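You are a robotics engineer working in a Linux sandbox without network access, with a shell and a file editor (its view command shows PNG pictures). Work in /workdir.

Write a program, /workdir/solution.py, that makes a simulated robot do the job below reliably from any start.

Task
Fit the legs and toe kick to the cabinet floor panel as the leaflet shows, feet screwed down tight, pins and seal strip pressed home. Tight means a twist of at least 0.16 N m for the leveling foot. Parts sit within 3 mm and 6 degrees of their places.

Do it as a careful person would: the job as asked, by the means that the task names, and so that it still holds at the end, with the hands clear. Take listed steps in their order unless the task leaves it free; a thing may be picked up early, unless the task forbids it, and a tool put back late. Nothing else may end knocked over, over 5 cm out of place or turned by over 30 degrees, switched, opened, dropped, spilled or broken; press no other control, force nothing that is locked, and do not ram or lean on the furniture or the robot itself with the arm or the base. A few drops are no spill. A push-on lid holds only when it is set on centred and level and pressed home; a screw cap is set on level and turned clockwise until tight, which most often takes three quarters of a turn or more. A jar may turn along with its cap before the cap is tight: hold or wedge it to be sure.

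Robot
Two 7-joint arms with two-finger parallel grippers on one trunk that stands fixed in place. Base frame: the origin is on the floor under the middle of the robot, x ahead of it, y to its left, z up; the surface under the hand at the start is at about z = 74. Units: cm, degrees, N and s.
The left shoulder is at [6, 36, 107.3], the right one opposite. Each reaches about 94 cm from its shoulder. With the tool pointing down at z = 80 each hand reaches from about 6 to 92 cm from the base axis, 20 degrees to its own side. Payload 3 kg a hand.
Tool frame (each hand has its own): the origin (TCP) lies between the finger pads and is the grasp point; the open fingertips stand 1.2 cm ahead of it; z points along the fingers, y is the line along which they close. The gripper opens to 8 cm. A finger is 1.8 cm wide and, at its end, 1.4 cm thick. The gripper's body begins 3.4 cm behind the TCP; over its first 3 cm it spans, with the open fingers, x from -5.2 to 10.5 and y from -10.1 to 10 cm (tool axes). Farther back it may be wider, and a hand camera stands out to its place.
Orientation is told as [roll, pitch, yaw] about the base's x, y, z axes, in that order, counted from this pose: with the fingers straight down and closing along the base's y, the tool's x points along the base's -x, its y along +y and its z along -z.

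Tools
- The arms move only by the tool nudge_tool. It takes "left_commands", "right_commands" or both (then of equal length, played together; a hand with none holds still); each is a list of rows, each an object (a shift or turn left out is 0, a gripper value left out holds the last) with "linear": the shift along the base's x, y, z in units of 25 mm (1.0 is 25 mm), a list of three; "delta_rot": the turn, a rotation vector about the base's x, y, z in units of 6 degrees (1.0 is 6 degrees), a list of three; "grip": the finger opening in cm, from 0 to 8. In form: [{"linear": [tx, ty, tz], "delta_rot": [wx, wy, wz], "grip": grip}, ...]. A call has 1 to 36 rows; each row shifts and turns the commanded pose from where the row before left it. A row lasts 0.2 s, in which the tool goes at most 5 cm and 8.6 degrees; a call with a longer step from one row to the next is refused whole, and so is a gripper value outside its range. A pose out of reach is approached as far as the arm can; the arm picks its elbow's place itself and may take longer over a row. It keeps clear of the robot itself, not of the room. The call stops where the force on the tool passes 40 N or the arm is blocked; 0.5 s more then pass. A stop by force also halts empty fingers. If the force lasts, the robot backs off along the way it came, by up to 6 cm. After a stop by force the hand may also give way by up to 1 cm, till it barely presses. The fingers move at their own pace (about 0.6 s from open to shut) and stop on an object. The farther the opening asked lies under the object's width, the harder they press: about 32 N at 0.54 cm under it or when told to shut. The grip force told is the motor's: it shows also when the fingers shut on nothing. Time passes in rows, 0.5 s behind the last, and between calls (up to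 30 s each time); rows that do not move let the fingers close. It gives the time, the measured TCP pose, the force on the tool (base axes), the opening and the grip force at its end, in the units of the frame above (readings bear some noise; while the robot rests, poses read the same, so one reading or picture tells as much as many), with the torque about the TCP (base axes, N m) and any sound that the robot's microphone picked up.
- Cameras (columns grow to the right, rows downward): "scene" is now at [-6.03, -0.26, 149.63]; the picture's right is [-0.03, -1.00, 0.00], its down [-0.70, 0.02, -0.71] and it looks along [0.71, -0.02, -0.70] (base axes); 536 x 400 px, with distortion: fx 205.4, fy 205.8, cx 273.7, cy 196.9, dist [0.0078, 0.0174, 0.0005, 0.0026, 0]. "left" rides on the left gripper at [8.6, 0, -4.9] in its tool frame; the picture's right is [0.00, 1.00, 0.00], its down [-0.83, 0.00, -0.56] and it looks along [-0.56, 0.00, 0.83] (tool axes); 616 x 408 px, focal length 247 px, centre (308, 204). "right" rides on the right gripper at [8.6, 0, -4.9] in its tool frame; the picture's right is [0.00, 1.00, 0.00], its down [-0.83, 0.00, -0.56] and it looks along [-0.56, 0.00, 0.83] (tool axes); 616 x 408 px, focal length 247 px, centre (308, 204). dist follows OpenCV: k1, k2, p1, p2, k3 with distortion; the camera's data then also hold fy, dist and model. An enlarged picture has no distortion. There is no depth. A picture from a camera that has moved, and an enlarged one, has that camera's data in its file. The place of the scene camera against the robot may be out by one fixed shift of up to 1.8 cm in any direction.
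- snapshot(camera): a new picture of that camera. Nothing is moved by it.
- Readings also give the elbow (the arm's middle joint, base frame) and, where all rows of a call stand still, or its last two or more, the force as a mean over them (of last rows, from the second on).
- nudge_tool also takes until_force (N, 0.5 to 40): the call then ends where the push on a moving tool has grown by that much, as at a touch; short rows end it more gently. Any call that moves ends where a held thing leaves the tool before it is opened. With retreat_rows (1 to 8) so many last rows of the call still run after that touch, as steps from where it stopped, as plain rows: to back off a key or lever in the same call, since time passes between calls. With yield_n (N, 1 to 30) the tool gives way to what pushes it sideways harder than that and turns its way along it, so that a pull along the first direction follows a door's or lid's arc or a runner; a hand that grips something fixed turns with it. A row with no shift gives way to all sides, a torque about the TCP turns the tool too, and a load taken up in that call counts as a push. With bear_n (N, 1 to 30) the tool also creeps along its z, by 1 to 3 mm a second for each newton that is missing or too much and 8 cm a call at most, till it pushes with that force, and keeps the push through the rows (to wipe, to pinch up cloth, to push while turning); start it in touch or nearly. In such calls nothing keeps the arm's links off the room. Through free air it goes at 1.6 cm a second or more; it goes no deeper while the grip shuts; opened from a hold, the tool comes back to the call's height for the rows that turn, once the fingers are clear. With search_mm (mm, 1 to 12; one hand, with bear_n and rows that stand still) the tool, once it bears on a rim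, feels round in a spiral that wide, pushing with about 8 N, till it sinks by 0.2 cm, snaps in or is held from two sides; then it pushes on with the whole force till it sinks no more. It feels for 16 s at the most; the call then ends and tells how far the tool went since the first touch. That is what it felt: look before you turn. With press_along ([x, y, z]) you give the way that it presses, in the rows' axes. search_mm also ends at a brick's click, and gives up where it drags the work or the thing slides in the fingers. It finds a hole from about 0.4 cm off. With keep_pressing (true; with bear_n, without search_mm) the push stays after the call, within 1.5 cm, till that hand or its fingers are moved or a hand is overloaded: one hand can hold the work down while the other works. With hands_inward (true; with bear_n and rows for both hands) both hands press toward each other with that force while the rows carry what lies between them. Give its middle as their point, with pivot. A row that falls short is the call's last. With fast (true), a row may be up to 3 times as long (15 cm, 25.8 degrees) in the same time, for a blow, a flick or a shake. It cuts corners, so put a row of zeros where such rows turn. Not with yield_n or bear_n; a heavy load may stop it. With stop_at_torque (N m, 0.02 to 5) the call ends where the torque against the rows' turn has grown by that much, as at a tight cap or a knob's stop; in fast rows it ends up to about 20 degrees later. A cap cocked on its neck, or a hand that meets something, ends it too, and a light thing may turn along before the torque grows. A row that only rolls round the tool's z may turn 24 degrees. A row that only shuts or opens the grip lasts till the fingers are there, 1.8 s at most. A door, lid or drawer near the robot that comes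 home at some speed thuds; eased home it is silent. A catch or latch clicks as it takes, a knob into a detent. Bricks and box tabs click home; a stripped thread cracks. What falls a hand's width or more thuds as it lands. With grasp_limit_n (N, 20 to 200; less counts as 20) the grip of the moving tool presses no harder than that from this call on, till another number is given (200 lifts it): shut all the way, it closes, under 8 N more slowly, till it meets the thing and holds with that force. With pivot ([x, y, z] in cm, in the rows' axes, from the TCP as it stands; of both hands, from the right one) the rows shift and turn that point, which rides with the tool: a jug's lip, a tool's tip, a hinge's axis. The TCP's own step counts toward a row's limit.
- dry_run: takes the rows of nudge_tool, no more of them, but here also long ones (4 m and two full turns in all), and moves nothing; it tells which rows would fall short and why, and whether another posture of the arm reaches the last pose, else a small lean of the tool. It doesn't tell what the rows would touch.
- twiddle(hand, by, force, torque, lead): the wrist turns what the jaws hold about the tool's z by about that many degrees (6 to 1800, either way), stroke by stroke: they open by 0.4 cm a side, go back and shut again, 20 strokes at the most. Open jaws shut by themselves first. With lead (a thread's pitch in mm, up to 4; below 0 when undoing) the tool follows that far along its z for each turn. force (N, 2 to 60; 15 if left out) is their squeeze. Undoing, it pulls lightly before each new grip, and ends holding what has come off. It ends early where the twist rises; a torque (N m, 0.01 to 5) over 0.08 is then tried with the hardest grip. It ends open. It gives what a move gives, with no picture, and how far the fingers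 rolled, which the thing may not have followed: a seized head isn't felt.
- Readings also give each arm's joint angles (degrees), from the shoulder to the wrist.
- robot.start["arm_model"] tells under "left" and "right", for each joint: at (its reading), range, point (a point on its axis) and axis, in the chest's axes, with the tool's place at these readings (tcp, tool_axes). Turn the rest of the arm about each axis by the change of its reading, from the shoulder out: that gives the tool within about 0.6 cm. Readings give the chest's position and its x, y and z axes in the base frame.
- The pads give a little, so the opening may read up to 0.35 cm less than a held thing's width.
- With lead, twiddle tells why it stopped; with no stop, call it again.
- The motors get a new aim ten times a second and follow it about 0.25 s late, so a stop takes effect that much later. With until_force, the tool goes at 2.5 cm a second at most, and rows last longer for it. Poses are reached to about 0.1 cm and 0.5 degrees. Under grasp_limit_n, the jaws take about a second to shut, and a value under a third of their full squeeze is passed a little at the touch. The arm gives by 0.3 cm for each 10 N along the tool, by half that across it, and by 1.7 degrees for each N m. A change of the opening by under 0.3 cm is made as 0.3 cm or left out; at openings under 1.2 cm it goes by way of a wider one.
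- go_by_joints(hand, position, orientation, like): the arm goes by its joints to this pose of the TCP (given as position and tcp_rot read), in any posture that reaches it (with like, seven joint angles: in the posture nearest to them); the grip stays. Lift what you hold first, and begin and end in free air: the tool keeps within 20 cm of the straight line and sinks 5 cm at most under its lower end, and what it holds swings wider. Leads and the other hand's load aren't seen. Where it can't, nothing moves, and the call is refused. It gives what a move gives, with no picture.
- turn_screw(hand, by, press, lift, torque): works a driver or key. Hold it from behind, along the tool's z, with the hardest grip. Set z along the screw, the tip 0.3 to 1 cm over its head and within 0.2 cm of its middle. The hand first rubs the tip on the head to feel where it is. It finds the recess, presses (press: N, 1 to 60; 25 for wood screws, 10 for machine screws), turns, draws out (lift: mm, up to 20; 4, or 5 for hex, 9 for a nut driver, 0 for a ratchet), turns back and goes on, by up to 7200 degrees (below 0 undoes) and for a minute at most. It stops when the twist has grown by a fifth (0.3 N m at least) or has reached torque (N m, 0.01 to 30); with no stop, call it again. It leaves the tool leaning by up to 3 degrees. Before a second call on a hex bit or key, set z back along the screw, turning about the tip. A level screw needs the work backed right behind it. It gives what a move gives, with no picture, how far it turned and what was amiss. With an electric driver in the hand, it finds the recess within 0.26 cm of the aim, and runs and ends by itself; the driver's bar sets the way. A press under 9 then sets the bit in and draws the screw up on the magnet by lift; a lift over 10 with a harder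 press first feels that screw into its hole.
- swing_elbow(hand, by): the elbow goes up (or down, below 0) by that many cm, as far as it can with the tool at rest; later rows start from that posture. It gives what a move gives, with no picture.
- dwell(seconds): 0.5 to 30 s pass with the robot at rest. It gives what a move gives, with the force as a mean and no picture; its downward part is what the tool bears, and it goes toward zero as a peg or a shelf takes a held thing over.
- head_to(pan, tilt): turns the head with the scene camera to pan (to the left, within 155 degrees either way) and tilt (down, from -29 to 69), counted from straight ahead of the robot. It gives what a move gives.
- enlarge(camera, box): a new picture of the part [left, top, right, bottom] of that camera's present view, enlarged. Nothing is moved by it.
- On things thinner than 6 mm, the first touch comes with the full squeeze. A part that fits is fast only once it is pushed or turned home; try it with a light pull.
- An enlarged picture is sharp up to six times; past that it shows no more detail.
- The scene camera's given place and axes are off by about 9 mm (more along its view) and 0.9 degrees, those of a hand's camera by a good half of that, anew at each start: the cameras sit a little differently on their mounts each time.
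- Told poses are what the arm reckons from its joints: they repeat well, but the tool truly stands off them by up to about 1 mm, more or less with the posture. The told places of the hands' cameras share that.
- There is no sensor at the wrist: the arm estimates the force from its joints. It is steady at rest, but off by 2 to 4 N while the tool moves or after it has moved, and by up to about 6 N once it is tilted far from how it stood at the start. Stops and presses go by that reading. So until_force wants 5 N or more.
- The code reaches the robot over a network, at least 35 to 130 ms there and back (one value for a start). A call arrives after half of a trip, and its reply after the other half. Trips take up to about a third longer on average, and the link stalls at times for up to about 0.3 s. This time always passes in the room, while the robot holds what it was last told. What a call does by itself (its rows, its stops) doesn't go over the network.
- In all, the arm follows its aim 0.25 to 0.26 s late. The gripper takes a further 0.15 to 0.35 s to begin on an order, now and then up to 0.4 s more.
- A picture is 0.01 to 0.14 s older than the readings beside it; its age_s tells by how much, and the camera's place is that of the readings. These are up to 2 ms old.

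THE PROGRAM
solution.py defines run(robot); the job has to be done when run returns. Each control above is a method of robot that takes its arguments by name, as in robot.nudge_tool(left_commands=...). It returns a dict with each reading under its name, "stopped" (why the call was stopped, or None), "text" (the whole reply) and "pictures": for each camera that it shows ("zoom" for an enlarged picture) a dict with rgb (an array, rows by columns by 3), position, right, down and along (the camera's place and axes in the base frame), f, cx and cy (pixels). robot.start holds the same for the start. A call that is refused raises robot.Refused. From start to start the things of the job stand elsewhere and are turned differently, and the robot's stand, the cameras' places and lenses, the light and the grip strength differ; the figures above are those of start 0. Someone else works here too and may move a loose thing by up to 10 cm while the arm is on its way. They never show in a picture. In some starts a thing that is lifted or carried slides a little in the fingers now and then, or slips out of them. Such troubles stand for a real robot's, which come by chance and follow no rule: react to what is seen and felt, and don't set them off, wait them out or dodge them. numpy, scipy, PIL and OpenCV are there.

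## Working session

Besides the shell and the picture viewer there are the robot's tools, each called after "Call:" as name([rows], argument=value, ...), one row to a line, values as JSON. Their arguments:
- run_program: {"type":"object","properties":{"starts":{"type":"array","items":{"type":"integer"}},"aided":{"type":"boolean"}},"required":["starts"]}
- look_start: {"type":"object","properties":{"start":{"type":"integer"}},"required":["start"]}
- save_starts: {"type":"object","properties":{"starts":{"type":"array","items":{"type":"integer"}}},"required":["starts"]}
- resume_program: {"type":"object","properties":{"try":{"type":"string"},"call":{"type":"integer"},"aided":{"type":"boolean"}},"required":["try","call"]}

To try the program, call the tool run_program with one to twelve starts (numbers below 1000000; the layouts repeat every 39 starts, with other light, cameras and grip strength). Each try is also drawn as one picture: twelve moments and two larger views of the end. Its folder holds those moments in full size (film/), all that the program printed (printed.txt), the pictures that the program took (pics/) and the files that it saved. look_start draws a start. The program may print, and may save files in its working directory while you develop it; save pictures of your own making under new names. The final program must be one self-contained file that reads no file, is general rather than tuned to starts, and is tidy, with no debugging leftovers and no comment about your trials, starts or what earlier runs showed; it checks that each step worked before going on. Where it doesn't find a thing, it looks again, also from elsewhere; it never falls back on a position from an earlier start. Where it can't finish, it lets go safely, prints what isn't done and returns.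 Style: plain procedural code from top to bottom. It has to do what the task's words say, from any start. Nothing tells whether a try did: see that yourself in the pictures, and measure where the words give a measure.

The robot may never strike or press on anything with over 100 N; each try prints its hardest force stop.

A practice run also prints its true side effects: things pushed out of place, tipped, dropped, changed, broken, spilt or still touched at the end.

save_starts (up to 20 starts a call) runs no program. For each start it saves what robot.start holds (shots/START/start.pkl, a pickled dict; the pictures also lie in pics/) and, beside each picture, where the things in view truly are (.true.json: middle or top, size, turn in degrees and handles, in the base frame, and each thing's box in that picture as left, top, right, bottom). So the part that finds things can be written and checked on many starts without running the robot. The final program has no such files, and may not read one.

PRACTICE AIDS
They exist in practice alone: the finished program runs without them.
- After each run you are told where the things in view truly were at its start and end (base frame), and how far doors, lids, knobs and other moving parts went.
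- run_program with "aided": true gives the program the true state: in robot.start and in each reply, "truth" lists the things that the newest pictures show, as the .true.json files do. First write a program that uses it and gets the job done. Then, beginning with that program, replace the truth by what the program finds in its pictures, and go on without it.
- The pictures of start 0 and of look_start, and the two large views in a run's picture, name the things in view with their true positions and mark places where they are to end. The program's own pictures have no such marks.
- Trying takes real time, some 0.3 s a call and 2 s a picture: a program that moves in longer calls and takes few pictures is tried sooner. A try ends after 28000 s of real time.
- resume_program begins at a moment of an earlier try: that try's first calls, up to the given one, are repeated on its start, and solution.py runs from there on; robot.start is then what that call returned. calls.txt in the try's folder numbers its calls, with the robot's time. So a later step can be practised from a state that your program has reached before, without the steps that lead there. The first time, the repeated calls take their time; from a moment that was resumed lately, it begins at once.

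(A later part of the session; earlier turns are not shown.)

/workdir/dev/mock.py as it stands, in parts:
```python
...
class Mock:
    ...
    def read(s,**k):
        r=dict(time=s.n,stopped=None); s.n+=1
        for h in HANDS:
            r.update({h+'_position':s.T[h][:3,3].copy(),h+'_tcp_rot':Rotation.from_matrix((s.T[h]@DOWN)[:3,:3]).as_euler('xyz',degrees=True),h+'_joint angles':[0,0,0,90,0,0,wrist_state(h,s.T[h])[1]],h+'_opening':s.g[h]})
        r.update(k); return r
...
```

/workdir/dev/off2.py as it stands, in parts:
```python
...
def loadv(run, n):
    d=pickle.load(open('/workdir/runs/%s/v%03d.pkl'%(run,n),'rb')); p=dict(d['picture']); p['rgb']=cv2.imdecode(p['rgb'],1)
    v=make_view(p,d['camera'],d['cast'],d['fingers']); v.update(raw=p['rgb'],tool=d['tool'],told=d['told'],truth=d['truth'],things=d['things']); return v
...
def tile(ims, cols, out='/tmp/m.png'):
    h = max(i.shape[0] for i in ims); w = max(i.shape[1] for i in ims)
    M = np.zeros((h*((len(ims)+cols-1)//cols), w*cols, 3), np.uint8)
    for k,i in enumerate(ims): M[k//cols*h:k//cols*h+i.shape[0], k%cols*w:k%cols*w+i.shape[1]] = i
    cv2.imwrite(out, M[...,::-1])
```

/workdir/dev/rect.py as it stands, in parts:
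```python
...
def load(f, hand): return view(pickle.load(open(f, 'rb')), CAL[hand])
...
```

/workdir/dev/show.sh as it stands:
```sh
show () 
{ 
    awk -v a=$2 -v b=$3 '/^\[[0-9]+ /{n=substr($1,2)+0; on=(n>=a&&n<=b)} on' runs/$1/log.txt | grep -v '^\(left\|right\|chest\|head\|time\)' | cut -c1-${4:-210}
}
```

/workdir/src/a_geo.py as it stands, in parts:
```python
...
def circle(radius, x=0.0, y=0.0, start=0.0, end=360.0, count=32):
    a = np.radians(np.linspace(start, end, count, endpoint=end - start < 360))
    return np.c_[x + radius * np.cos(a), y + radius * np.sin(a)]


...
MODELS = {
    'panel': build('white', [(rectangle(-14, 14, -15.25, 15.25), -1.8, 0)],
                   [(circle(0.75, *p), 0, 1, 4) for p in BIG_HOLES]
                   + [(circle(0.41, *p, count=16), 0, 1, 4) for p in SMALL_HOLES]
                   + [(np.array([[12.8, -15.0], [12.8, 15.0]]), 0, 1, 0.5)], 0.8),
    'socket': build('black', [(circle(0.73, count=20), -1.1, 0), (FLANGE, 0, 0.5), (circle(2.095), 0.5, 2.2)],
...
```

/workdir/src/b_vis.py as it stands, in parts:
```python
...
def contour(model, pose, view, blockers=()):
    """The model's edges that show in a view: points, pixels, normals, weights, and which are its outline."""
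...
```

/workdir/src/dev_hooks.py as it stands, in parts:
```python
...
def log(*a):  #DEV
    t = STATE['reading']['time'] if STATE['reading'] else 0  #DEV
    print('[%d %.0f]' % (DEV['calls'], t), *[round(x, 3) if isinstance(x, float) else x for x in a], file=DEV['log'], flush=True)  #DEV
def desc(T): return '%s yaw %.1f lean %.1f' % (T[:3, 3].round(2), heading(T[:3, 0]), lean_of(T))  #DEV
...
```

Call:
run_program(starts=[0,1,3,6,7,8,9,11,12,13,14,15], aided=true)

```text
start 0: the program ran to its end; ended at 1401 s after 427 calls; force stops 0; side effects: none; picture: runs/017_start0/film.png
truly, at the start (base frame, cm): cabinet floor panel middle [69.0, -1.9, 74.9], turned -91.0 degrees; leg socket middle [57.3, 36.9, 77.1], turned -89.0 degrees; cabinet leg middle [86.1, 39.8, 77.6], turned -75.0 degrees; leg socket middle [57.5, 25.4, 77.1], turned -89.0 degrees; cabinet leg middle [80.3, 35.9, 77.6], turned -95.0 degrees; leg socket middle [65.3, 37.0, 77.1], turned -89.0 degrees; cabinet leg middle [84.1, 29.0, 77.6], turned -58.0 degrees; leg socket middle [65.5, 25.5, 77.1], turned -89.0 degrees; cabinet leg middle [81.8, 18.0, 77.6], turned -57.0 degrees; toe kick clip middle [76.3, -32.8, 75.7], turned -88.0 degrees; toe kick clip middle [86.3, -40.1, 75.7], turned -77.0 degrees; toe kick board middle [72.7, -22.1, 78.7], turned 0.0 degrees; locking pin middle [72.3, 39.2, 76.3], turned -89.0 degrees; leveling foot middle [59.0, -36.2, 76.3], turned -90.0 degrees; locking pin middle [72.4, 33.7, 76.3], turned -89.0 degrees; leveling foot middle [58.9, -44.4, 76.3], turned -90.0 degrees
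truly, at the end (base frame, cm): cabinet floor panel middle [62.1, -0.1, 74.9], turned -91.0 degrees; leg socket middle [52.5, -10.1, 76.3], turned 88.0 degrees; cabinet leg middle [52.7, 11.2, 79.9], turned -94.0 degrees; leg socket middle [52.7, 10.1, 76.3], turned -92.0 degrees; cabinet leg middle [69.6, 11.1, 79.9], turned -91.0 degrees; leg socket middle [69.4, -10.2, 76.3], turned 88.0 degrees; cabinet leg middle [52.4, -11.2, 79.9], turned -94.0 degrees; leg socket middle [69.6, 9.9, 76.3], turned -91.0 degrees; cabinet leg middle [69.4, -11.3, 79.9], turned -92.0 degrees; toe kick clip middle [70.2, 11.0, 79.7], turned -91.0 degrees; toe kick clip middle [70.0, -11.3, 79.7], turned -91.0 degrees; toe kick board middle [73.3, -0.2, 79.9], turned -91.0 degrees; locking pin middle [69.5, -7.8, 76.0], turned -135.0 degrees; leveling foot middle [69.6, 11.1, 83.2], turned 177.0 degrees; locking pin middle [69.6, 7.4, 76.0], turned -150.0 degrees; leveling foot middle [69.4, -11.3, 83.2], turned 135.0 degrees
the board is not where it was
Done.

start 1: the program ran to its end; ended at 752 s after 301 calls; force stops 0; side effects: none; picture: runs/017_start1/film.png
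truly, at the start (base frame, cm): cabinet floor panel middle [76.4, 0.2, 74.9], turned -90.0 degrees; leg socket middle [59.5, 34.4, 77.1], turned -90.0 degrees; cabinet leg middle [92.2, 40.6, 77.6], turned -110.0 degrees; leg socket middle [59.4, 22.9, 77.1], turned -90.0 degrees; cabinet leg middle [81.8, 35.8, 77.6], turned -69.0 degrees; leg socket middle [67.5, 34.4, 77.1], turned -90.0 degrees; cabinet leg middle [89.9, 29.8, 77.6], turned -77.0 degrees; leg socket middle [67.4, 22.9, 77.1], turned -90.0 degrees; cabinet leg middle [82.1, 21.4, 77.6], turned -53.0 degrees; toe kick clip middle [87.5, -34.9, 75.7], turned -71.0 degrees; toe kick clip middle [84.9, -44.0, 75.7], turned -83.0 degrees; toe kick board middle [70.3, -22.4, 78.7], turned 3.0 degrees; locking pin middle [74.5, 36.5, 76.3], turned -90.0 degrees; leveling foot middle [57.9, -35.3, 76.3], turned -86.0 degrees; locking pin middle [74.5, 31.0, 76.3], turned -90.0 degrees; leveling foot middle [58.5, -43.5, 76.3], turned -86.0 degrees
truly, at the end (base frame, cm): cabinet floor panel middle [62.0, -0.6, 74.9], turned -92.0 degrees; leg socket middle [52.2, -10.4, 76.3], turned 88.0 degrees; cabinet leg middle [56.4, 16.1, 76.7], turned -92.0 degrees; leg socket middle [52.8, 9.6, 76.3], turned -91.0 degrees; cabinet leg middle [69.9, 10.4, 79.9], turned -92.0 degrees; leg socket middle [69.3, -10.8, 76.3], turned 89.0 degrees; cabinet leg middle [52.2, -11.6, 79.9], turned -92.0 degrees; leg socket middle [69.8, 9.2, 76.3], turned -92.0 degrees; cabinet leg middle [69.3, -12.0, 79.9], turned -93.0 degrees; toe kick clip middle [87.5, -34.9, 75.7], turned -71.0 degrees; toe kick clip middle [84.9, -44.0, 75.7], turned -83.0 degrees; toe kick board middle [70.3, -22.4, 78.7], turned 3.0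 degrees; locking pin middle [69.3, -8.4, 76.0], turned -137.0 degrees; leveling foot middle [57.9, -35.3, 76.3], turned -86.0 degrees; locking pin middle [69.7, 6.8, 76.0], turned -94.0 degrees; leveling foot middle [58.5, -43.5, 76.3], turned -86.0 degrees
the pin slipped out of the fingers
the leg slipped out of the fingers
the leg slipped out of the fingers
the leg lies where no hand can take it
the leg lies where no hand can take it
the leg lies where no hand can take it
the leg lies where no hand can take it
the leg lies where no hand can take it
the leg lies where no hand can take it
Not done: near left leg, far left clip, far right clip, far left foot, far right foot, near left foot, near right foot, board, seal.

start 3: the simulator could not run this start; take another

start 6: the program ran to its end; ended at 580 s after 228 calls; force stops 0; side effects: none; picture: runs/017_start6/film.png
truly, at the start (base frame, cm): cabinet floor panel middle [72.7, 1.3, 74.9], turned -86.0 degrees; leg socket middle [61.1, 36.3, 77.1], turned -85.0 degrees; cabinet leg middle [93.1, 32.9, 77.6], turned -60.0 degrees; leg socket middle [62.1, 24.8, 77.1], turned -85.0 degrees; cabinet leg middle [91.8, 25.6, 77.6], turned -110.0 degrees; leg socket middle [69.1, 36.9, 77.1], turned -85.0 degrees; cabinet leg middle [83.3, 31.7, 77.6], turned -92.0 degrees; leg socket middle [70.1, 25.5, 77.1], turned -85.0 degrees; cabinet leg middle [84.1, 22.2, 77.6], turned -77.0 degrees; toe kick clip middle [90.0, -34.6, 75.7], turned -84.0 degrees; toe kick clip middle [77.2, -41.3, 75.7], turned -81.0 degrees; toe kick board middle [74.4, -22.1, 78.7], turned -3.0 degrees; locking pin middle [75.9, 39.7, 76.3], turned -85.0 degrees; leveling foot middle [58.0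, -35.1, 76.3], turned -96.0 degrees; locking pin middle [76.4, 34.2, 76.3], turned -85.0 degrees; leveling foot middle [57.1, -43.3, 76.3], turned -96.0 degrees
truly, at the end (base frame, cm): cabinet floor panel middle [62.4, -0.1, 74.9], turned -90.0 degrees; leg socket middle [52.7, -10.2, 76.3], turned 99.0 degrees; cabinet leg middle [93.1, 32.9, 77.6], turned -60.0 degrees; leg socket middle [52.8, 9.9, 76.3], turned -89.0 degrees; cabinet leg middle [91.8, 25.6, 77.6], turned -110.0 degrees; leg socket middle [70.2, -10.1, 76.3], turned 77.0 degrees; cabinet leg middle [83.3, 31.7, 77.6], turned -92.0 degrees; leg socket middle [69.7, 10.0, 76.3], turned -96.0 degrees; cabinet leg middle [84.1, 22.2, 77.6], turned -77.0 degrees; toe kick clip middle [90.0, -34.6, 75.7], turned -84.0 degrees; toe kick clip middle [77.2, -41.3, 75.7], turned -81.0 degrees; toe kick board middle [74.4, -22.0, 78.7], turned -2.0 degrees; locking pin middle [75.9, 39.7, 76.3], turned -85.0 degrees; leveling foot middle [58.0, -35.1, 76.3], turned -96.0 degrees; locking pin middle [76.4, 34.2, 76.3], turned -85.0 degrees; leveling foot middle [57.1, -43.3, 76.3], turned -96.0 degrees
the pin does not sit in its place
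the pin lies where no hand can take it
the pin lies where no hand can take it
the pin lies where no hand can take it
the pin lies where no hand can take it
the pin lies where no hand can take it
the pin lies where no hand can take it
Not done: near right pin, far left pin, far right pin, far right leg, far left leg, near right leg, near left leg, far left clip, far right clip, far left foot, far right foot, near left foot, near right foot, board, seal.

start 7: the simulator could not run this start; take another

start 8: the simulator could not run this start; take another

start 9: the simulator could not run this start; take another

start 11: the program ran to its end; ended at 1424 s after 434 calls; force stops 0; side effects: none; picture: runs/017_start11/film.png
truly, at the start (base frame, cm): cabinet floor panel middle [71.0, 0.5, 74.9], turned -91.0 degrees; leg socket middle [59.1, 37.1, 77.1], turned -91.0 degrees; cabinet leg middle [85.2, 42.3, 77.6], turned -120.0 degrees; leg socket middle [58.9, 25.6, 77.1], turned -91.0 degrees; cabinet leg middle [83.0, 33.1, 77.6], turned -86.0 degrees; leg socket middle [67.1, 36.9, 77.1], turned -91.0 degrees; cabinet leg middle [89.5, 21.1, 77.6], turned -72.0 degrees; leg socket middle [66.9, 25.4, 77.1], turned -91.0 degrees; cabinet leg middle [80.2, 24.7, 77.6], turned -91.0 degrees; toe kick clip middle [84.1, -34.5, 75.7], turned -107.0 degrees; toe kick clip middle [84.6, -41.7, 75.7], turned -89.0 degrees; toe kick board middle [73.2, -22.0, 78.7], turned -5.0 degrees; locking pin middle [74.1, 39.0, 76.3], turned -91.0 degrees; leveling foot middle [58.3, -34.2, 76.3], turned -96.0 degrees; locking pin middle [74.0, 33.5, 76.3], turned -91.0 degrees; leveling foot middle [57.4, -42.3, 76.3], turned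 -96.0 degrees
truly, at the end (base frame, cm): cabinet floor panel middle [62.4, 0.0, 74.9], turned -90.0 degrees; leg socket middle [53.0, -10.1, 76.3], turned 89.0 degrees; cabinet leg middle [53.0, 11.1, 79.9], turned 177.0 degrees; leg socket middle [52.9, 10.0, 76.3], turned -91.0 degrees; cabinet leg middle [69.9, 11.2, 79.9], turned -93.0 degrees; leg socket middle [70.0, -10.1, 76.3], turned 89.0 degrees; cabinet leg middle [52.9, -11.3, 79.9], turned -92.0 degrees; leg socket middle [69.9, 10.0, 76.3], turned -91.0 degrees; cabinet leg middle [69.9, -11.2, 79.9], turned -93.0 degrees; toe kick clip middle [70.6, 11.2, 79.7], turned -90.0 degrees; toe kick clip middle [70.5, -11.2, 79.7], turned -90.0 degrees; toe kick board middle [74.5, 0.0, 79.9], turned 90.0 degrees; locking pin middle [70.0, -7.6, 76.0], turned -135.0 degrees; leveling foot middle [69.9, 11.2, 83.2], turned -116.0 degrees; locking pin middle [69.9, 7.6, 76.0], turned -129.0 degrees; leveling foot middle [69.9, -11.2, 83.2], turned 117.0 degrees
the board is not where it was
Done.

start 12: the simulator could not run this start; take another

start 13: the program ran to its end; ended at 1298 s after 414 calls; force stops 0; side effects: none; picture: runs/017_start13/film.png
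truly, at the start (base frame, cm): cabinet floor panel middle [69.2, 0.6, 74.9], turned -91.0 degrees; leg socket middle [57.2, 37.2, 77.1], turned -86.0 degrees; cabinet leg middle [88.8, 41.7, 77.6], turned -62.0 degrees; leg socket middle [57.9, 25.7, 77.1], turned -86.0 degrees; cabinet leg middle [87.3, 34.5, 77.6], turned -97.0 degrees; leg socket middle [65.1, 37.7, 77.1], turned -86.0 degrees; cabinet leg middle [80.4, 30.2, 77.6], turned -70.0 degrees; leg socket middle [65.9, 26.2, 77.1], turned -86.0 degrees; cabinet leg middle [82.7, 21.5, 77.6], turned -97.0 degrees; toe kick clip middle [87.6, -34.1, 75.7], turned -92.0 degrees; toe kick clip middle [78.2, -39.6, 75.7], turned -93.0 degrees; toe kick board middle [70.1, -21.1, 78.7], turned 1.0 degrees; locking pin middle [72.0, 40.3, 76.3], turned -86.0 degrees; leveling foot middle [58.7, -33.7, 76.3], turned -93.0 degrees; locking pin middle [72.3, 34.8, 76.3], turned -86.0 degrees; leveling foot middle [58.3, -41.9, 76.3], turned -93.0 degrees
truly, at the end (base frame, cm): cabinet floor panel middle [62.5, -0.2, 74.9], turned -91.0 degrees; leg socket middle [52.9, -10.1, 76.3], turned 88.0 degrees; cabinet leg middle [53.2, 11.1, 79.9], turned -92.0 degrees; leg socket middle [53.2, 10.0, 76.3], turned -92.0 degrees; cabinet leg middle [52.8, -11.2, 79.9], turned 178.0 degrees; leg socket middle [69.9, -10.4, 76.3], turned 88.0 degrees; cabinet leg middle [70.2, 10.9, 79.9], turned -93.0 degrees; leg socket middle [70.1, 9.7, 76.3], turned -91.0 degrees; cabinet leg middle [69.8, -11.5, 79.9], turned -93.0 degrees; toe kick clip middle [70.6, -11.6, 79.7], turned -91.0 degrees; toe kick clip middle [70.9, 10.9, 79.7], turned -91.0 degrees; toe kick board middle [74.0, -0.4, 79.9], turned -91.0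 degrees; locking pin middle [69.9, -7.9, 76.0], turned -131.0 degrees; leveling foot middle [70.2, 10.9, 83.2], turned -99.0 degrees; locking pin middle [70.1, 7.3, 76.0], turned -114.0 degrees; leveling foot middle [69.8, -11.5, 83.2], turned -124.0 degrees
Done.

start 14: the program ran to its end; ended at 1829 s after 524 calls; force stops 0; side effects: none; picture: runs/017_start14/film.png
truly, at the start (base frame, cm): cabinet floor panel middle [75.6, 0.1, 74.9], turned -86.0 degrees; leg socket middle [60.0, 39.9, 77.1], turned -97.0 degrees; cabinet leg middle [90.9, 39.9, 77.6], turned -81.0 degrees; leg socket middle [58.6, 28.5, 77.1], turned -97.0 degrees; cabinet leg middle [81.3, 37.3, 77.6], turned -100.0 degrees; leg socket middle [68.0, 39.0, 77.1], turned -97.0 degrees; cabinet leg middle [81.7, 29.1, 77.6], turned -76.0 degrees; leg socket middle [66.5, 27.5, 77.1], turned -97.0 degrees; cabinet leg middle [85.3, 22.2, 77.6], turned -101.0 degrees; toe kick clip middle [78.2, -36.2, 75.7], turned -91.0 degrees; toe kick clip middle [90.9, -39.4, 75.7], turned -120.0 degrees; toe kick board middle [72.0, -22.6, 78.7], turned 1.0 degrees; locking pin middle [75.2, 40.2, 76.3], turned -97.0 degrees; leveling foot middle [61.2, -33.9, 76.3], turned -89.0 degrees; locking pin middle [74.5, 34.8, 76.3], turned -97.0 degrees; leveling foot middle [61.3, -42.1, 76.3], turned -89.0 degrees
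truly, at the end (base frame, cm): cabinet floor panel middle [61.3, 0.4, 74.9], turned -91.0 degrees; leg socket middle [51.7, -9.6, 76.3], turned 88.0 degrees; cabinet leg middle [51.9, 11.7, 79.9], turned -92.0 degrees; leg socket middle [51.9, 10.5, 76.3], turned -92.0 degrees; cabinet leg middle [51.6, -10.7, 79.9], turned 176.0 degrees; leg socket middle [68.7, -9.7, 76.3], turned 88.0 degrees; cabinet leg middle [68.6, -10.9, 79.9], turned -92.0 degrees; leg socket middle [68.9, 10.4, 76.3], turned -92.0 degrees; cabinet leg middle [68.9, 11.5, 79.9], turned -92.0 degrees; toe kick clip middle [69.5, 11.5, 79.7], turned -92.0 degrees; toe kick clip middle [69.2, -10.9, 79.7], turned -91.0 degrees; toe kick board middle [61.0, -0.1, 79.9], turned -90.0 degrees; locking pin middle [68.7, -7.3, 76.0], turned -135.0 degrees; leveling foot middle [68.9, 11.5, 83.2], turned -95.0 degrees; locking pin middle [68.8, 7.9, 76.0], turned -170.0 degrees; leveling foot middle [68.6, -10.9, 83.2], turned -124.0 degrees
the board did not go into its place
the board is not where it was
the board is not where it was
the board is not where it was
the board is not where it was
the board is not where it was
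the right hand did not get where it was sent (None)
Not done: board, seal.

start 15: the simulator could not run this start; take another
```

```bash
cd /workdir; ls -d runs/017*; for s in 3 7 8 9 12 15; do ls runs/017_start$s 2>/dev/null | wc -l; tail -2 runs/017_start$s/log.txt 2>/dev/null | cut -c1-200; done; for s in 0 1 6 11 13 14; do echo "== $s"; grep "TROUBLE\|found again\|real \|search " runs/017_start$s/log.txt | cut -c1-220 | head -14; done; df -h /workdir | tail -1
```

```text
runs/017_start0
runs/017_start1
runs/017_start11
runs/017_start12
runs/017_start13
runs/017_start14
runs/017_start15
runs/017_start3
runs/017_start6
runs/017_start7
runs/017_start8
runs/017_start9
15
[23 41] discover clip [ 86.22 -36.08  74.01] yaw -18.8 lean 0.4 0.712 16
[23 41] discover seal [ 73.58 -28.57  74.11] yaw 90.4 lean 1.8 0.753 60
15
[23 42] discover clip [ 89.96 -38.89  74.03] yaw -3.4 lean 0.2 0.629 16
[23 42] discover seal [ 74.89 -27.7   74.05] yaw 91.3 lean 0.3 0.649 60
29
[50 90] discover clip [ 74.63 -34.71  74.08] yaw 1.3 lean 0.4 0.656 13
[50 90] discover seal [ 71.98 -27.58  74.01] yaw 92.3 lean 0.9 0.683 60
15
[23 40] discover clip [ 80.29 -35.75  74.06] yaw 0.9 lean 0.4 0.684 16
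[23 40] discover seal [ 68.95 -29.09  74.04] yaw 89.9 lean 1.1 0.724 60
15
[23 39] discover clip [ 76.94 -32.72  73.97] yaw 4.2 lean 0.3 0.616 13
[23 39] discover seal [ 72.27 -26.71  73.96] yaw 89.8 lean 0.5 0.599 60
22
[37 66] discover clip [ 79.77 -42.66  74.02] yaw 14.3 lean 0.3 0.751 25
[37 66] discover clip [ 88.3  -34.82  74.  ] yaw -0.1 lean 0.1 0.711 15
== 0
[354 1173] TROUBLE the board is not where it was
[361 1191] search board 53 [('[ 72.68 -22.1   74.56] yaw 87.7 lean 0.3', 0.66), ('[ 72.68 -22.1   74.56] yaw 87.7 lean 0.3', 0.66), ('[ 72.68 -22.1   74.56] yaw 87.7 lean 0.3', 0.66)]
[361 1191] found again board [ 72.68 -22.1   74.56] yaw 87.7 lean 0.3 0.656 ('toe kick board', [72.5, -22.5, 78.7], -2.0, 0, [74.6, 82.9])
[427 1401] real 4082.453 cpu 205.845 left []
== 1
[121 316] TROUBLE the pin slipped out of the fingers
[128 332] search pin 20 [('[74.45 20.07 76.61] yaw -1.5 lean 1.1', 0.9), ('[74.45 20.07 76.61] yaw -0.7 lean 1.1', 0.9), ('[74.45 20.07 76.61] yaw -0.7 lean 1.1', 0.9)]
[128 332] found again pin [74.45 20.07 76.61] yaw -1.5 lean 1.1 0.901 ('cabinet leg', [82.1, 21.4, 77.6], -53.0, 0, [74.0, 81.2])
[256 596] TROUBLE the leg slipped out of the fingers
[263 609] search leg 42 [('[90.07 29.95 73.97] yaw 17.9 lean 0.4', 0.58), ('[90.07 29.95 73.97] yaw 18.1 lean 0.4', 0.57), ('[90.07 29.95 73.97] yaw 18.0 lean 0.4', 0.57)]
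[263 609] found again leg [90.07 29.95 73.97] yaw 17.9 lean 0.4 0.575 ('cabinet leg', [90.0, 29.9, 77.6], -73.0, 0, [74.0, 81.2])
[287 686] TROUBLE the leg slipped out of the fingers
[294 701] search leg 26 [('[60.67 15.71 75.32] yaw -93.8 lean 88.6', 0.42), ('[60.67 15.68 75.24] yaw -95.1 lean 87.8', 0.42), ('[52.95 15.84 75.11] yaw 86.1 lean 86.9', 0.35)]
[300 727] search leg 11 [('[60.13 16.02 76.74] yaw -93.0 lean 88.6', 0.72), ('[60.13 16.02 76.73] yaw -92.9 lean 88.7', 0.72), ('[52.82 16.04 77.  ] yaw 91.0 lean 92.7', 0.6)]
[300 727] found again leg [60.13 16.02 76.74] yaw -93.0 lean 88.6 0.719 ('cabinet leg', [56.4, 16.1, 76.7], -92.0, 89, [74.5, 78.9])
[300 727] TROUBLE the leg lies where no hand can take it
[300 727] TROUBLE the leg lies where no hand can take it
[300 727] TROUBLE the leg lies where no hand can take it
[300 727] TROUBLE the leg lies where no hand can take it
== 6
[180 429] TROUBLE the pin does not sit in its place
[187 444] search pin 5 [('[52.65 -5.7  76.63] yaw -102.7 lean 95.4', 0.33), ('[52.66 -5.71 76.61] yaw -92.0 lean 96.5', 0.33), ('[52.61 -8.25 74.72] yaw -100.0 lean 90.0', 0.0)]
[193 459] search pin 4 [('[52.5  -7.5  74.79] yaw -74.8 lean 0.0', 0.0), ('[53.2  -8.05 74.72] yaw -100.0 lean 90.0', 0.0), ('[52.5  -7.5  74.79] yaw -74.8 lean 0.0', 0.0)]
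[200 479] search pin 0 []
[207 497] search pin 0 []
[214 516] search pin 0 []
[221 532] search pin 10 [('[77.25 40.5  75.29] yaw -74.8 lean 0.0', 0.0), ('[77.5  34.   75.29] yaw -74.8 lean 0.0', 0.0), ('[77.25 40.5  75.29] yaw -74.8 lean 0.0', 0.0)]
[227 548] search pin 4 [('[77.08 34.74 75.15] yaw -0.0 lean 178.5', 0.59), ('[52.91 -7.7  74.79] yaw -74.8 lean 0.0', 0.0), ('[52.91 -7.7  74.79] yaw -74.8 lean 0.0', 0.0)]
[227 548] found again pin [77.08 34.74 75.15] yaw -0.0 lean 178.5 0.588 ('locking pin', [76.4, 34.2, 76.3], -85.0, 0, [74.8, 77.8])
[227 548] TROUBLE the pin lies where no hand can take it
[227 548] TROUBLE the pin lies where no hand can take it
[227 548] TROUBLE the pin lies where no hand can take it
[227 548] TROUBLE the pin lies where no hand can take it
[227 548] TROUBLE the pin lies where no hand can take it
== 11
[361 1193] TROUBLE the board is not where it was
[368 1212] search board 82 [('[ 73.2  -21.45  74.57] yaw -94.3 lean 0.2', 0.7), ('[ 73.2  -21.45  74.57] yaw -94.3 lean 0.2', 0.7), ('[ 73.19 -21.45  74.58] yaw 85.7 lean 0.2', 0.66)]
[368 1212] found again board [ 73.2  -21.45  74.57] yaw -94.3 lean 0.2 0.695 ('toe kick board', [73.1, -21.8, 78.7], -4.0, 0, [74.6, 82.9])
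[434 1424] real 4149.648 cpu 210.963 left []
== 13
[414 1298] real 3869.02 cpu 154.588 left []
== 14
[398 1264] TROUBLE the board did not go into its place
[404 1282] search board 85 [('[61.63 -0.83 75.73] yaw 179.9 lean 0.5', 0.64), ('[61.63 -0.83 75.73] yaw 179.9 lean 0.5', 0.64), ('[61.62 -0.83 75.73] yaw -0.1 lean 0.5', 0.58)]
[404 1282] found again board [61.63 -0.83 75.73] yaw 179.9 lean 0.5 0.639 ('toe kick board', [61.2, -0.7, 79.9], -90.0, 0, [75.8, 84.1])
[413 1338] TROUBLE the board is not where it was
[420 1354] search board 84 [('[61.61 -0.83 75.73] yaw 179.9 lean 0.4', 0.58), ('[61.61 -0.83 75.73] yaw 179.9 lean 0.4', 0.58), ('[61.61 -0.83 75.73] yaw 179.9 lean 0.4', 0.58)]
[420 1354] found again board [61.61 -0.83 75.73] yaw 179.9 lean 0.4 0.582 ('toe kick board', [61.2, -0.7, 79.9], -90.0, 0, [75.8, 84.1])
[433 1418] TROUBLE the board is not where it was
[440 1435] search board 84 [('[61.58 -0.67 75.74] yaw -0.8 lean 0.5', 0.55), ('[61.61 -0.84 75.74] yaw 179.9 lean 0.4', 0.52), ('[61.61 -0.84 75.74] yaw 179.9 lean 0.4', 0.52)]
[440 1435] found again board [61.58 -0.67 75.74] yaw -0.8 lean 0.5 0.548 ('toe kick board', [61.2, -0.7, 79.9], -90.0, 0, [75.8, 84.1])
[449 1494] TROUBLE the board is not where it was
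[456 1510] search board 84 [('[61.53 -0.85 75.79] yaw -0.3 lean 0.2', 0.52), ('[61.53 -0.85 75.79] yaw -0.3 lean 0.2', 0.52), ('[61.53 -0.85 75.79] yaw -0.3 lean 0.2', 0.52)]
[456 1510] found again board [61.53 -0.85 75.79] yaw -0.3 lean 0.2 0.518 ('toe kick board', [61.2, -0.7, 79.9], -90.0, 0, [75.8, 84.1])
[464 1568] TROUBLE the board is not where it was
[471 1584] search board 84 [('[61.59 -0.84 75.76] yaw -0.2 lean 0.4', 0.46), ('[61.58 -0.84 75.76] yaw -0.2 lean 0.4', 0.46), ('[61.54 -0.85 75.79] yaw 179.7 lean 0.3', 0.45)]
/dev/vda        252G  3.0G   79G   4% /
```

```bash
cd /workdir && . dev/show.sh; dmesg 2>/dev/null | grep -i -c "killed process"; for s in 0 11 13 14; do echo == $s; grep "refit board\|discover board" runs/017_start$s/log.txt | cut -c1-140 | head -5; done; show 017_start14 368 397 170 | grep -v "view"
```

```text
0
== 0
[23 40] discover board [ 72.92 -21.7   74.53] yaw 89.9 lean 0.4 0.697 60
[354 1173] refit board by [-9.373  0.202 -0.014] [ 1.6 -0.1 -2.3] score 0.566
[369 1249] refit board by [-0.072 -0.032 -0.047] [-0.   0.4 -0.1] score 0.812
== 11
[23 40] discover board [ 73.21 -21.62  74.7 ] yaw 84.7 lean 0.3 0.69 60
[361 1193] refit board by [-10.295   0.77   -0.151] [-1.6  0.5  1. ] score 0.557
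[376 1270] refit board by [ 0.07  -0.038 -0.131] [ 0.  -0.3 -0.1] score 0.724
== 13
[23 40] discover board [ 69.99 -20.8   74.6 ] yaw 91.3 lean 0.1 0.621 60
[356 1143] refit board by [-0.017 -0.003 -0.045] [0.  0.  0.3] score 0.801
== 14
[23 39] discover board [ 72.   -22.31  74.59] yaw 90.8 lean 0.4 0.71 60
[356 1170] refit board by [-0.76  -0.066 -0.326] [-0.2  0.1  0. ] score 0.879
[413 1338] refit board by [-0.201 -6.986 -0.115] [ 0.   0.1 -0.3] score 0.74
[433 1418] refit board by [ 0.283 11.126 -0.024] [ 0.8 -2.2 -0.4] score 0.461
[449 1494] refit board by [ 0.354 11.876 -0.161] [ 0.7 -2.6  0.2] score 0.503
[368 1196]     . r 6 {'until_force': 8} [72.86  0.23 84.82] [-0.6  0.5 88.5] F [1.  1.4 0.1] g 1.59 42.5 {'stopped': 'stopped in row 6 (right hand): FORCE'}
[368 1196] board -0.15 1.2 [-0.033  0.013  1.842] [ 0.2 -0.3  0.1]
[369 1198]     . r 3  [73.42  0.18 85.86] [ 0.  1. 88.] F [-1.4  0.5 -1.2] g 1.59 42.0 
[370 1200]     . l 11  [62.13 17.32 96.65] [ -0.4 -22.  -44.7] F [ 0.9 -1.4 -0.4] g 7.99 0.0 
[372 1204]     . l 11  [72.34 21.91 96.17] [  0.1 -24.  -90.1] F [-1.1 -1.1  0.3] g 7.99 0.1 
[373 1204] held board by [ 0.048  0.172 -0.136] [0.3 0.5 0.6] score 0.471 1
[373 1204] refit work by [-0.034 -0.016 -0.044] [-0.  0.  0.] score 0.57 1
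[374 1207]     . r 3 {'until_force': 8} [73.65  0.23 85.37] [ 0.   0.4 89. ] F [-1.3  1.2 -1.9] g 1.59 42.2 
[374 1207] board 0.6 2.6 [ 0.619 -0.021  2.572] [-0.2  0.  -0. ]
[375 1209]     . r 4 {'until_force': 8} [72.85  0.29 85.37] [ 0.   0.4 89. ] F [ 1.1  1.1 -1.7] g 1.59 41.4 
[375 1209] board -0.15 2.5 [-0.181  0.039  2.572] [-0.2  0.  -0. ]
[376 1211]     . r 6 {'until_force': 8} [72.99  0.27 84.78] [-0.1  0.2 89. ] F [0.4 2.2 0. ] g 1.59 42.4 {'stopped': 'stopped in row 6 (right hand): FORCE'}
[376 1211] board -0.15 1.2 [-0.041  0.019  1.982] [-0.  -0.1 -0. ]
[377 1212]     . r 2  [73.58  0.23 85.67] [ 0.4  0.1 89.1] F [-2.1  1.8 -2. ] g 1.59 42.3 
[378 1215]     . l 11  [62.2  17.32 96.59] [ -0.1 -22.2 -44.9] F [ 1.9 -0.5 -0.5] g 7.99 0.1 
[380 1218]     . l 11  [72.15 21.91 96.13] [ -0.2 -23.9 -90. ] F [-0.6 -0.7  0.3] g 7.99 0.0 
[381 1218] held board by [-0.099  0.103 -0.102] [0.1 0.3 0.4] score 0.481 1
[381 1218] refit work by [-0.004  0.005  0.044] [0. 0. 0.] score 0.571 1
[382 1223]     . r 2 {'until_force': 8} [73.69  0.22 85.32] [ 0.3  0.2 89.1] F [-1.9  2.8 -1.1] g 1.59 42.3 
[382 1223] board 0.6 2.6 [0.561 0.062 2.581] [-0.4  0.2 -0.3]
[383 1224]     . r 3 {'until_force': 8} [73.02  0.13 85.24] [ 0.3  0.1 89. ] F [ 0.6  2.9 -1.4] g 1.59 42.1 
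[383 1224] board -0.15 2.5 [-0.109 -0.028  2.501] [-0.3  0.2 -0.4]
[384 1226]     . r 6 {'until_force': 8} [73.06  0.18 84.74] [ 0.1  0.2 89.2] F [-0.3  1.8 -1.2] g 1.59 42.4 {'stopped': 'stopped in row 6 (right hand): FORCE'}
[384 1226] board -0.15 1.2 [-0.069  0.022  2.001] [-0.4  0.  -0.2]
[385 1228]     . r 2 {'until_force': 15} [73.02  0.15 86.7 ] [ 0.1  0.1 89.2] F [-1.   2.  -5.2] g 1.59 41.6 
[386 1232]     . r 13  [61.55  0.02 85.23] [ 0.4  0.  89.6] F [-0.5  0.2 -1.2] g 1.59 41.8 
[387 1235]     . r 10 {'until_force': 7} [61.55 -0.02 82.87] [ 0.4  0.1 89.6] F [-0.4  1.4 -0.9] g 1.59 42.3 {'stopped': 'stopped in row 10 (right hand): FORCE'}
[388 1236]     . r 1  [61.56 -0.01 82.89] [ 0.4  0.1 89.6] F [-0.3  1.6  1.5] g 2.52 0.1 
[389 1238]     . r 5  [61.53  0.06 87.37] [ 0.4  0.  89.6] F [-0.6  0.  -1.3] g 2.52 0.0 
[390 1243]     . l 19  [ 47.98  38.05 103.03] [-0.1 -0.2  0.1] F [ 0.1 -1.8  1.6] g 7.99 0.1 
[391 1246]     . r 13  [ 63.58 -14.32  91.97] [ -0.1 -12.1  29.9] F [-1.2  0.8 -0.2] g 7.99 0.1 
[393 1251]     . r 16  [ 69.34 -11.17  93.5 ] [  0.2  14.9 110.4] F [-3.2 -0.2 -1.3] g 7.99 0.1 
[394 1251] refit work by [-0.046  0.093 -0.076] [-0.  -0.  -0.1] score 0.453 1
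[394 1251] in place clip 3 [-0.06 -0.    0.07] yaw -0.7 lean 0.0 score 0.545 ('toe kick clip', [69.2, -10.9, 79.7], -91.0, 0, [78.0, 81.4])
[395 1260]     . r 16  [63.75  8.21 91.97] [ -0.2 -12.   30. ] F [-0.2  0.2  2.6] g 7.99 0.1 
[397 1264]     . r 16  [67.85 10.06 93.48] [  0.   15.2 110. ] F [-1.1  0.2 -0.5] g 7.99 0.0 
```

```bash
cd /workdir && . dev/show.sh; show 017_start14 355 367 170; cat > /tmp/t1.py <<'E'
exec(open('/workdir/dev/off2.py').read())
import re
def vid(run, call):
    for l in open('/workdir/runs/%s/log.txt'%run):
        m=re.match(r'\[(\d+) \d+\]\s+view (\d+)',l)
        if m and int(m[1])==call: return int(m[2])
ims=[]
for run,c in (('017_start14',356),('017_start0',354),('017_start14',371),('017_start14',373)):
    v=loadv(run,vid(run,c)); b=[t for t in v['things'] if t['kind']=='board'][0]
    im=v['raw'].copy()
    for P in contour(MODELS['board'],b['pose'],v)[1]: cv2.circle(im,tuple(np.rint(P*8).astype(int)),5,(0,255,0),-1,cv2.LINE_AA,3)
    ims.append(im); print([t for t in v['truth'] if 'board' in t['name']][0]['centre'], desc(b['pose']))
tile(ims,2)
E
python3 /tmp/t1.py; sed -n '/^def vid/,/return int/p' /tmp/t1.py | sed '1i import re' >> dev/off2.py
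```

```text
[355 1170]     . r 18  [ 71.99 -22.28  86.47] [   0.1    0.1 -179.4] F [-1.  -0.4 -0.4] g 3.0 0.1 
[356 1170]     view 82 right 247.0
[356 1170] refit board by [-0.76  -0.066 -0.326] [-0.2  0.1  0. ] score 0.879
[357 1173]     . r 4 {'until_force': 12} [ 71.28 -22.33  83.29] [   0.2    0.1 -179.4] F [-1.3  0.8  1. ] g 3.0 0.0 
[358 1175]     . r 4 {'until_force': 10} [ 71.27 -22.34  81.64] [   0.1    0.  -179.4] F [-0.1  0.2  0.9] g 3.0 0.0 
[359 1176]     . r 1  [ 71.27 -22.34  81.66] [   0.1    0.1 -179.4] F [-0.3  0.4  0.9] g 1.59 42.2 
[360 1177]     . r 4  [ 71.23 -22.38  84.11] [   0.1    0.  -179.4] F [-0.1  0.9 -4.8] g 1.59 41.8 
[361 1183]     . r 24  [73.63  0.2  86.09] [-0.3  0.2 89.7] F [-3.3 -0.2 -1.5] g 1.59 42.2 
[362 1186]     . l 13  [62.03 17.31 96.53] [  0.  -22.2 -44.8] F [-1.3 -2.7 -0.2] g 7.99 0.1 
[363 1186]     view 83 left 247.0
[364 1190]     . l 11  [72.2  22.06 96.08] [  0.  -23.9 -90.4] F [ 0.9 -2.3  0.4] g 7.99 0.0 
[365 1190]     view 84 left 247.0
[365 1190] held board by [ 0.073 -0.13  -0.266] [-0.2 -0.5 -0.9] score 0.461 1
[365 1190] refit work by [ 0.104 -0.09   0.109] [0.  0.  0.1] score 0.6 1
[366 1192]     . r 3 {'until_force': 8} [73.5   0.2  85.56] [-0.3  0.5 88.3] F [ 0.7  2.  -0.4] g 1.59 42.6 
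[366 1192] board 0.6 2.6 [ 0.607 -0.017  2.582] [ 0.2 -0.  -0.1]
[367 1194]     . r 4 {'until_force': 8} [72.82  0.26 85.5 ] [-0.3  1.  88.6] F [ 3.7  3.2 -1.9] g 1.59 42.0 
[367 1194] board -0.15 2.5 [-0.073  0.043  2.522] [-0.3  0.   0.2]
[72.0, -22.6, 78.7] [ 72.   -22.28  74.6 ] yaw 90.8 lean 0.0
[72.5, -22.5, 78.7] [ 72.9  -21.68  74.6 ] yaw 89.9 lean 0.0
[73.0, -0.6, 83.0] [73.52  0.06 78.77] yaw -0.9 lean 0.4
[73.0, -0.6, 83.0] [73.52  0.07 78.77] yaw -0.9 lean 0.4
```

View /tmp/m.png

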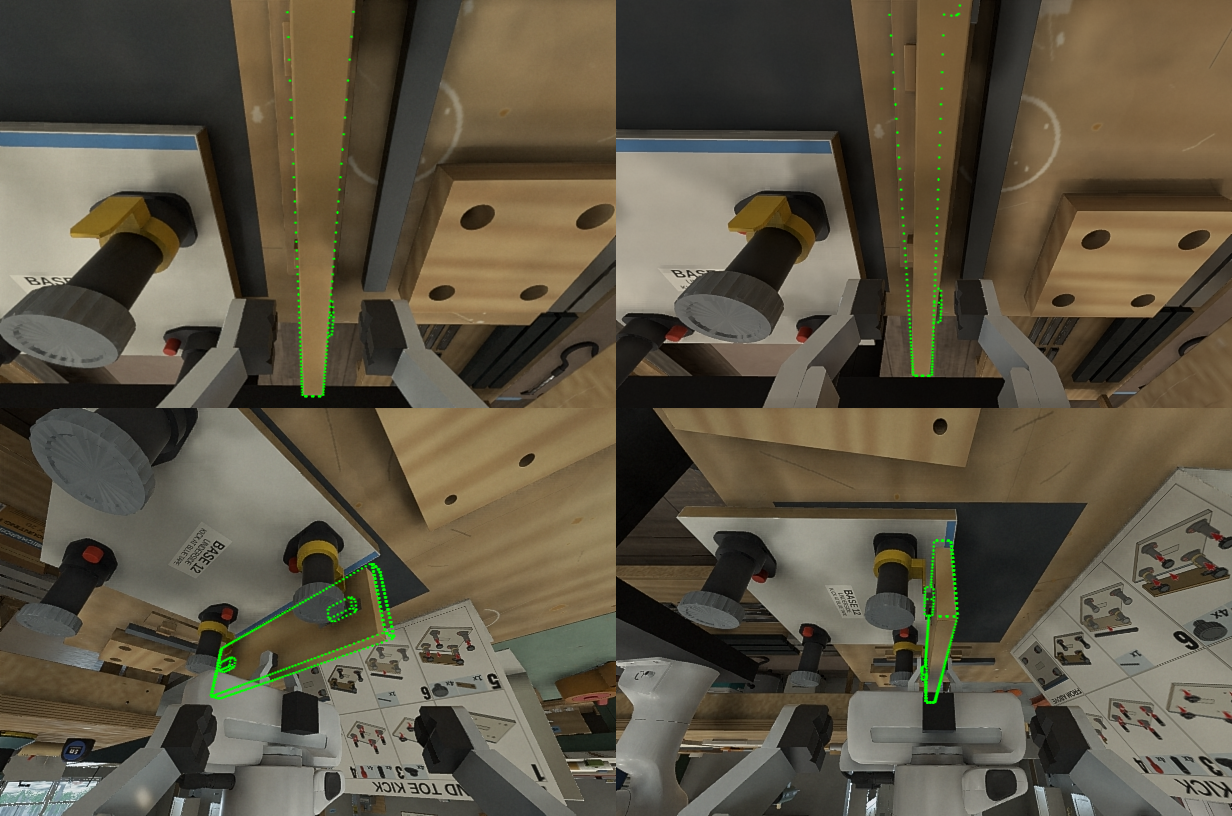

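```bash
cd /workdir && cat > /tmp/t1.py <<'E'
import pickle,glob,re
for s in (0,1,6,11,13,14):
    run='/workdir/runs/017_start%d'%s; last=None; out=[]
    calls={}; cp=''
    for l in open(run+'/log.txt'):
        m=re.match(r'\[(\d+) \d+\]\s+view (\d+)',l)
        if 'CHECKPOINT' in l: cp=l.split()[3]
        if m: calls[int(m[2])]=(int(m[1]),cp)
    for n in sorted(calls):
        if calls[n][1].startswith('board'): break
        d=pickle.load(open(run+'/v%03d.pkl'%n,'rb')); b=[t for t in d['truth'] if 'board' in t['name']]
        if b:
            now=(b[0]['centre'][:2],b[0]['yaw'])
            if now!=last: out.append((prev if last else None,calls[n],now)); last=now
            prev=calls[n]
    print(s,*out,sep='\n   ')
E
python3 /tmp/t1.py
```

```text
0
   (None, (3, ''), ([72.7, -22.1], 0.0))
   ((81, 'socket2_0'), (88, 'socket2_0'), ([72.5, -22.5], -2.0))
1
   (None, (3, ''), ([70.3, -22.4], 3.0))
6
   (None, (3, ''), ([74.4, -22.1], -3.0))
   ((79, 'socket2_0'), (86, 'socket2_0'), ([74.4, -22.0], -2.0))
11
   (None, (3, ''), ([73.2, -22.0], -5.0))
   ((79, 'socket2_0'), (86, 'socket2_0'), ([73.1, -21.8], -4.0))
13
   (None, (3, ''), ([70.1, -21.1], 1.0))
   ((79, 'socket2_0'), (86, 'socket2_0'), ([70.0, -21.1], 1.0))
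14
   (None, (3, ''), ([72.0, -22.6], 1.0))
```

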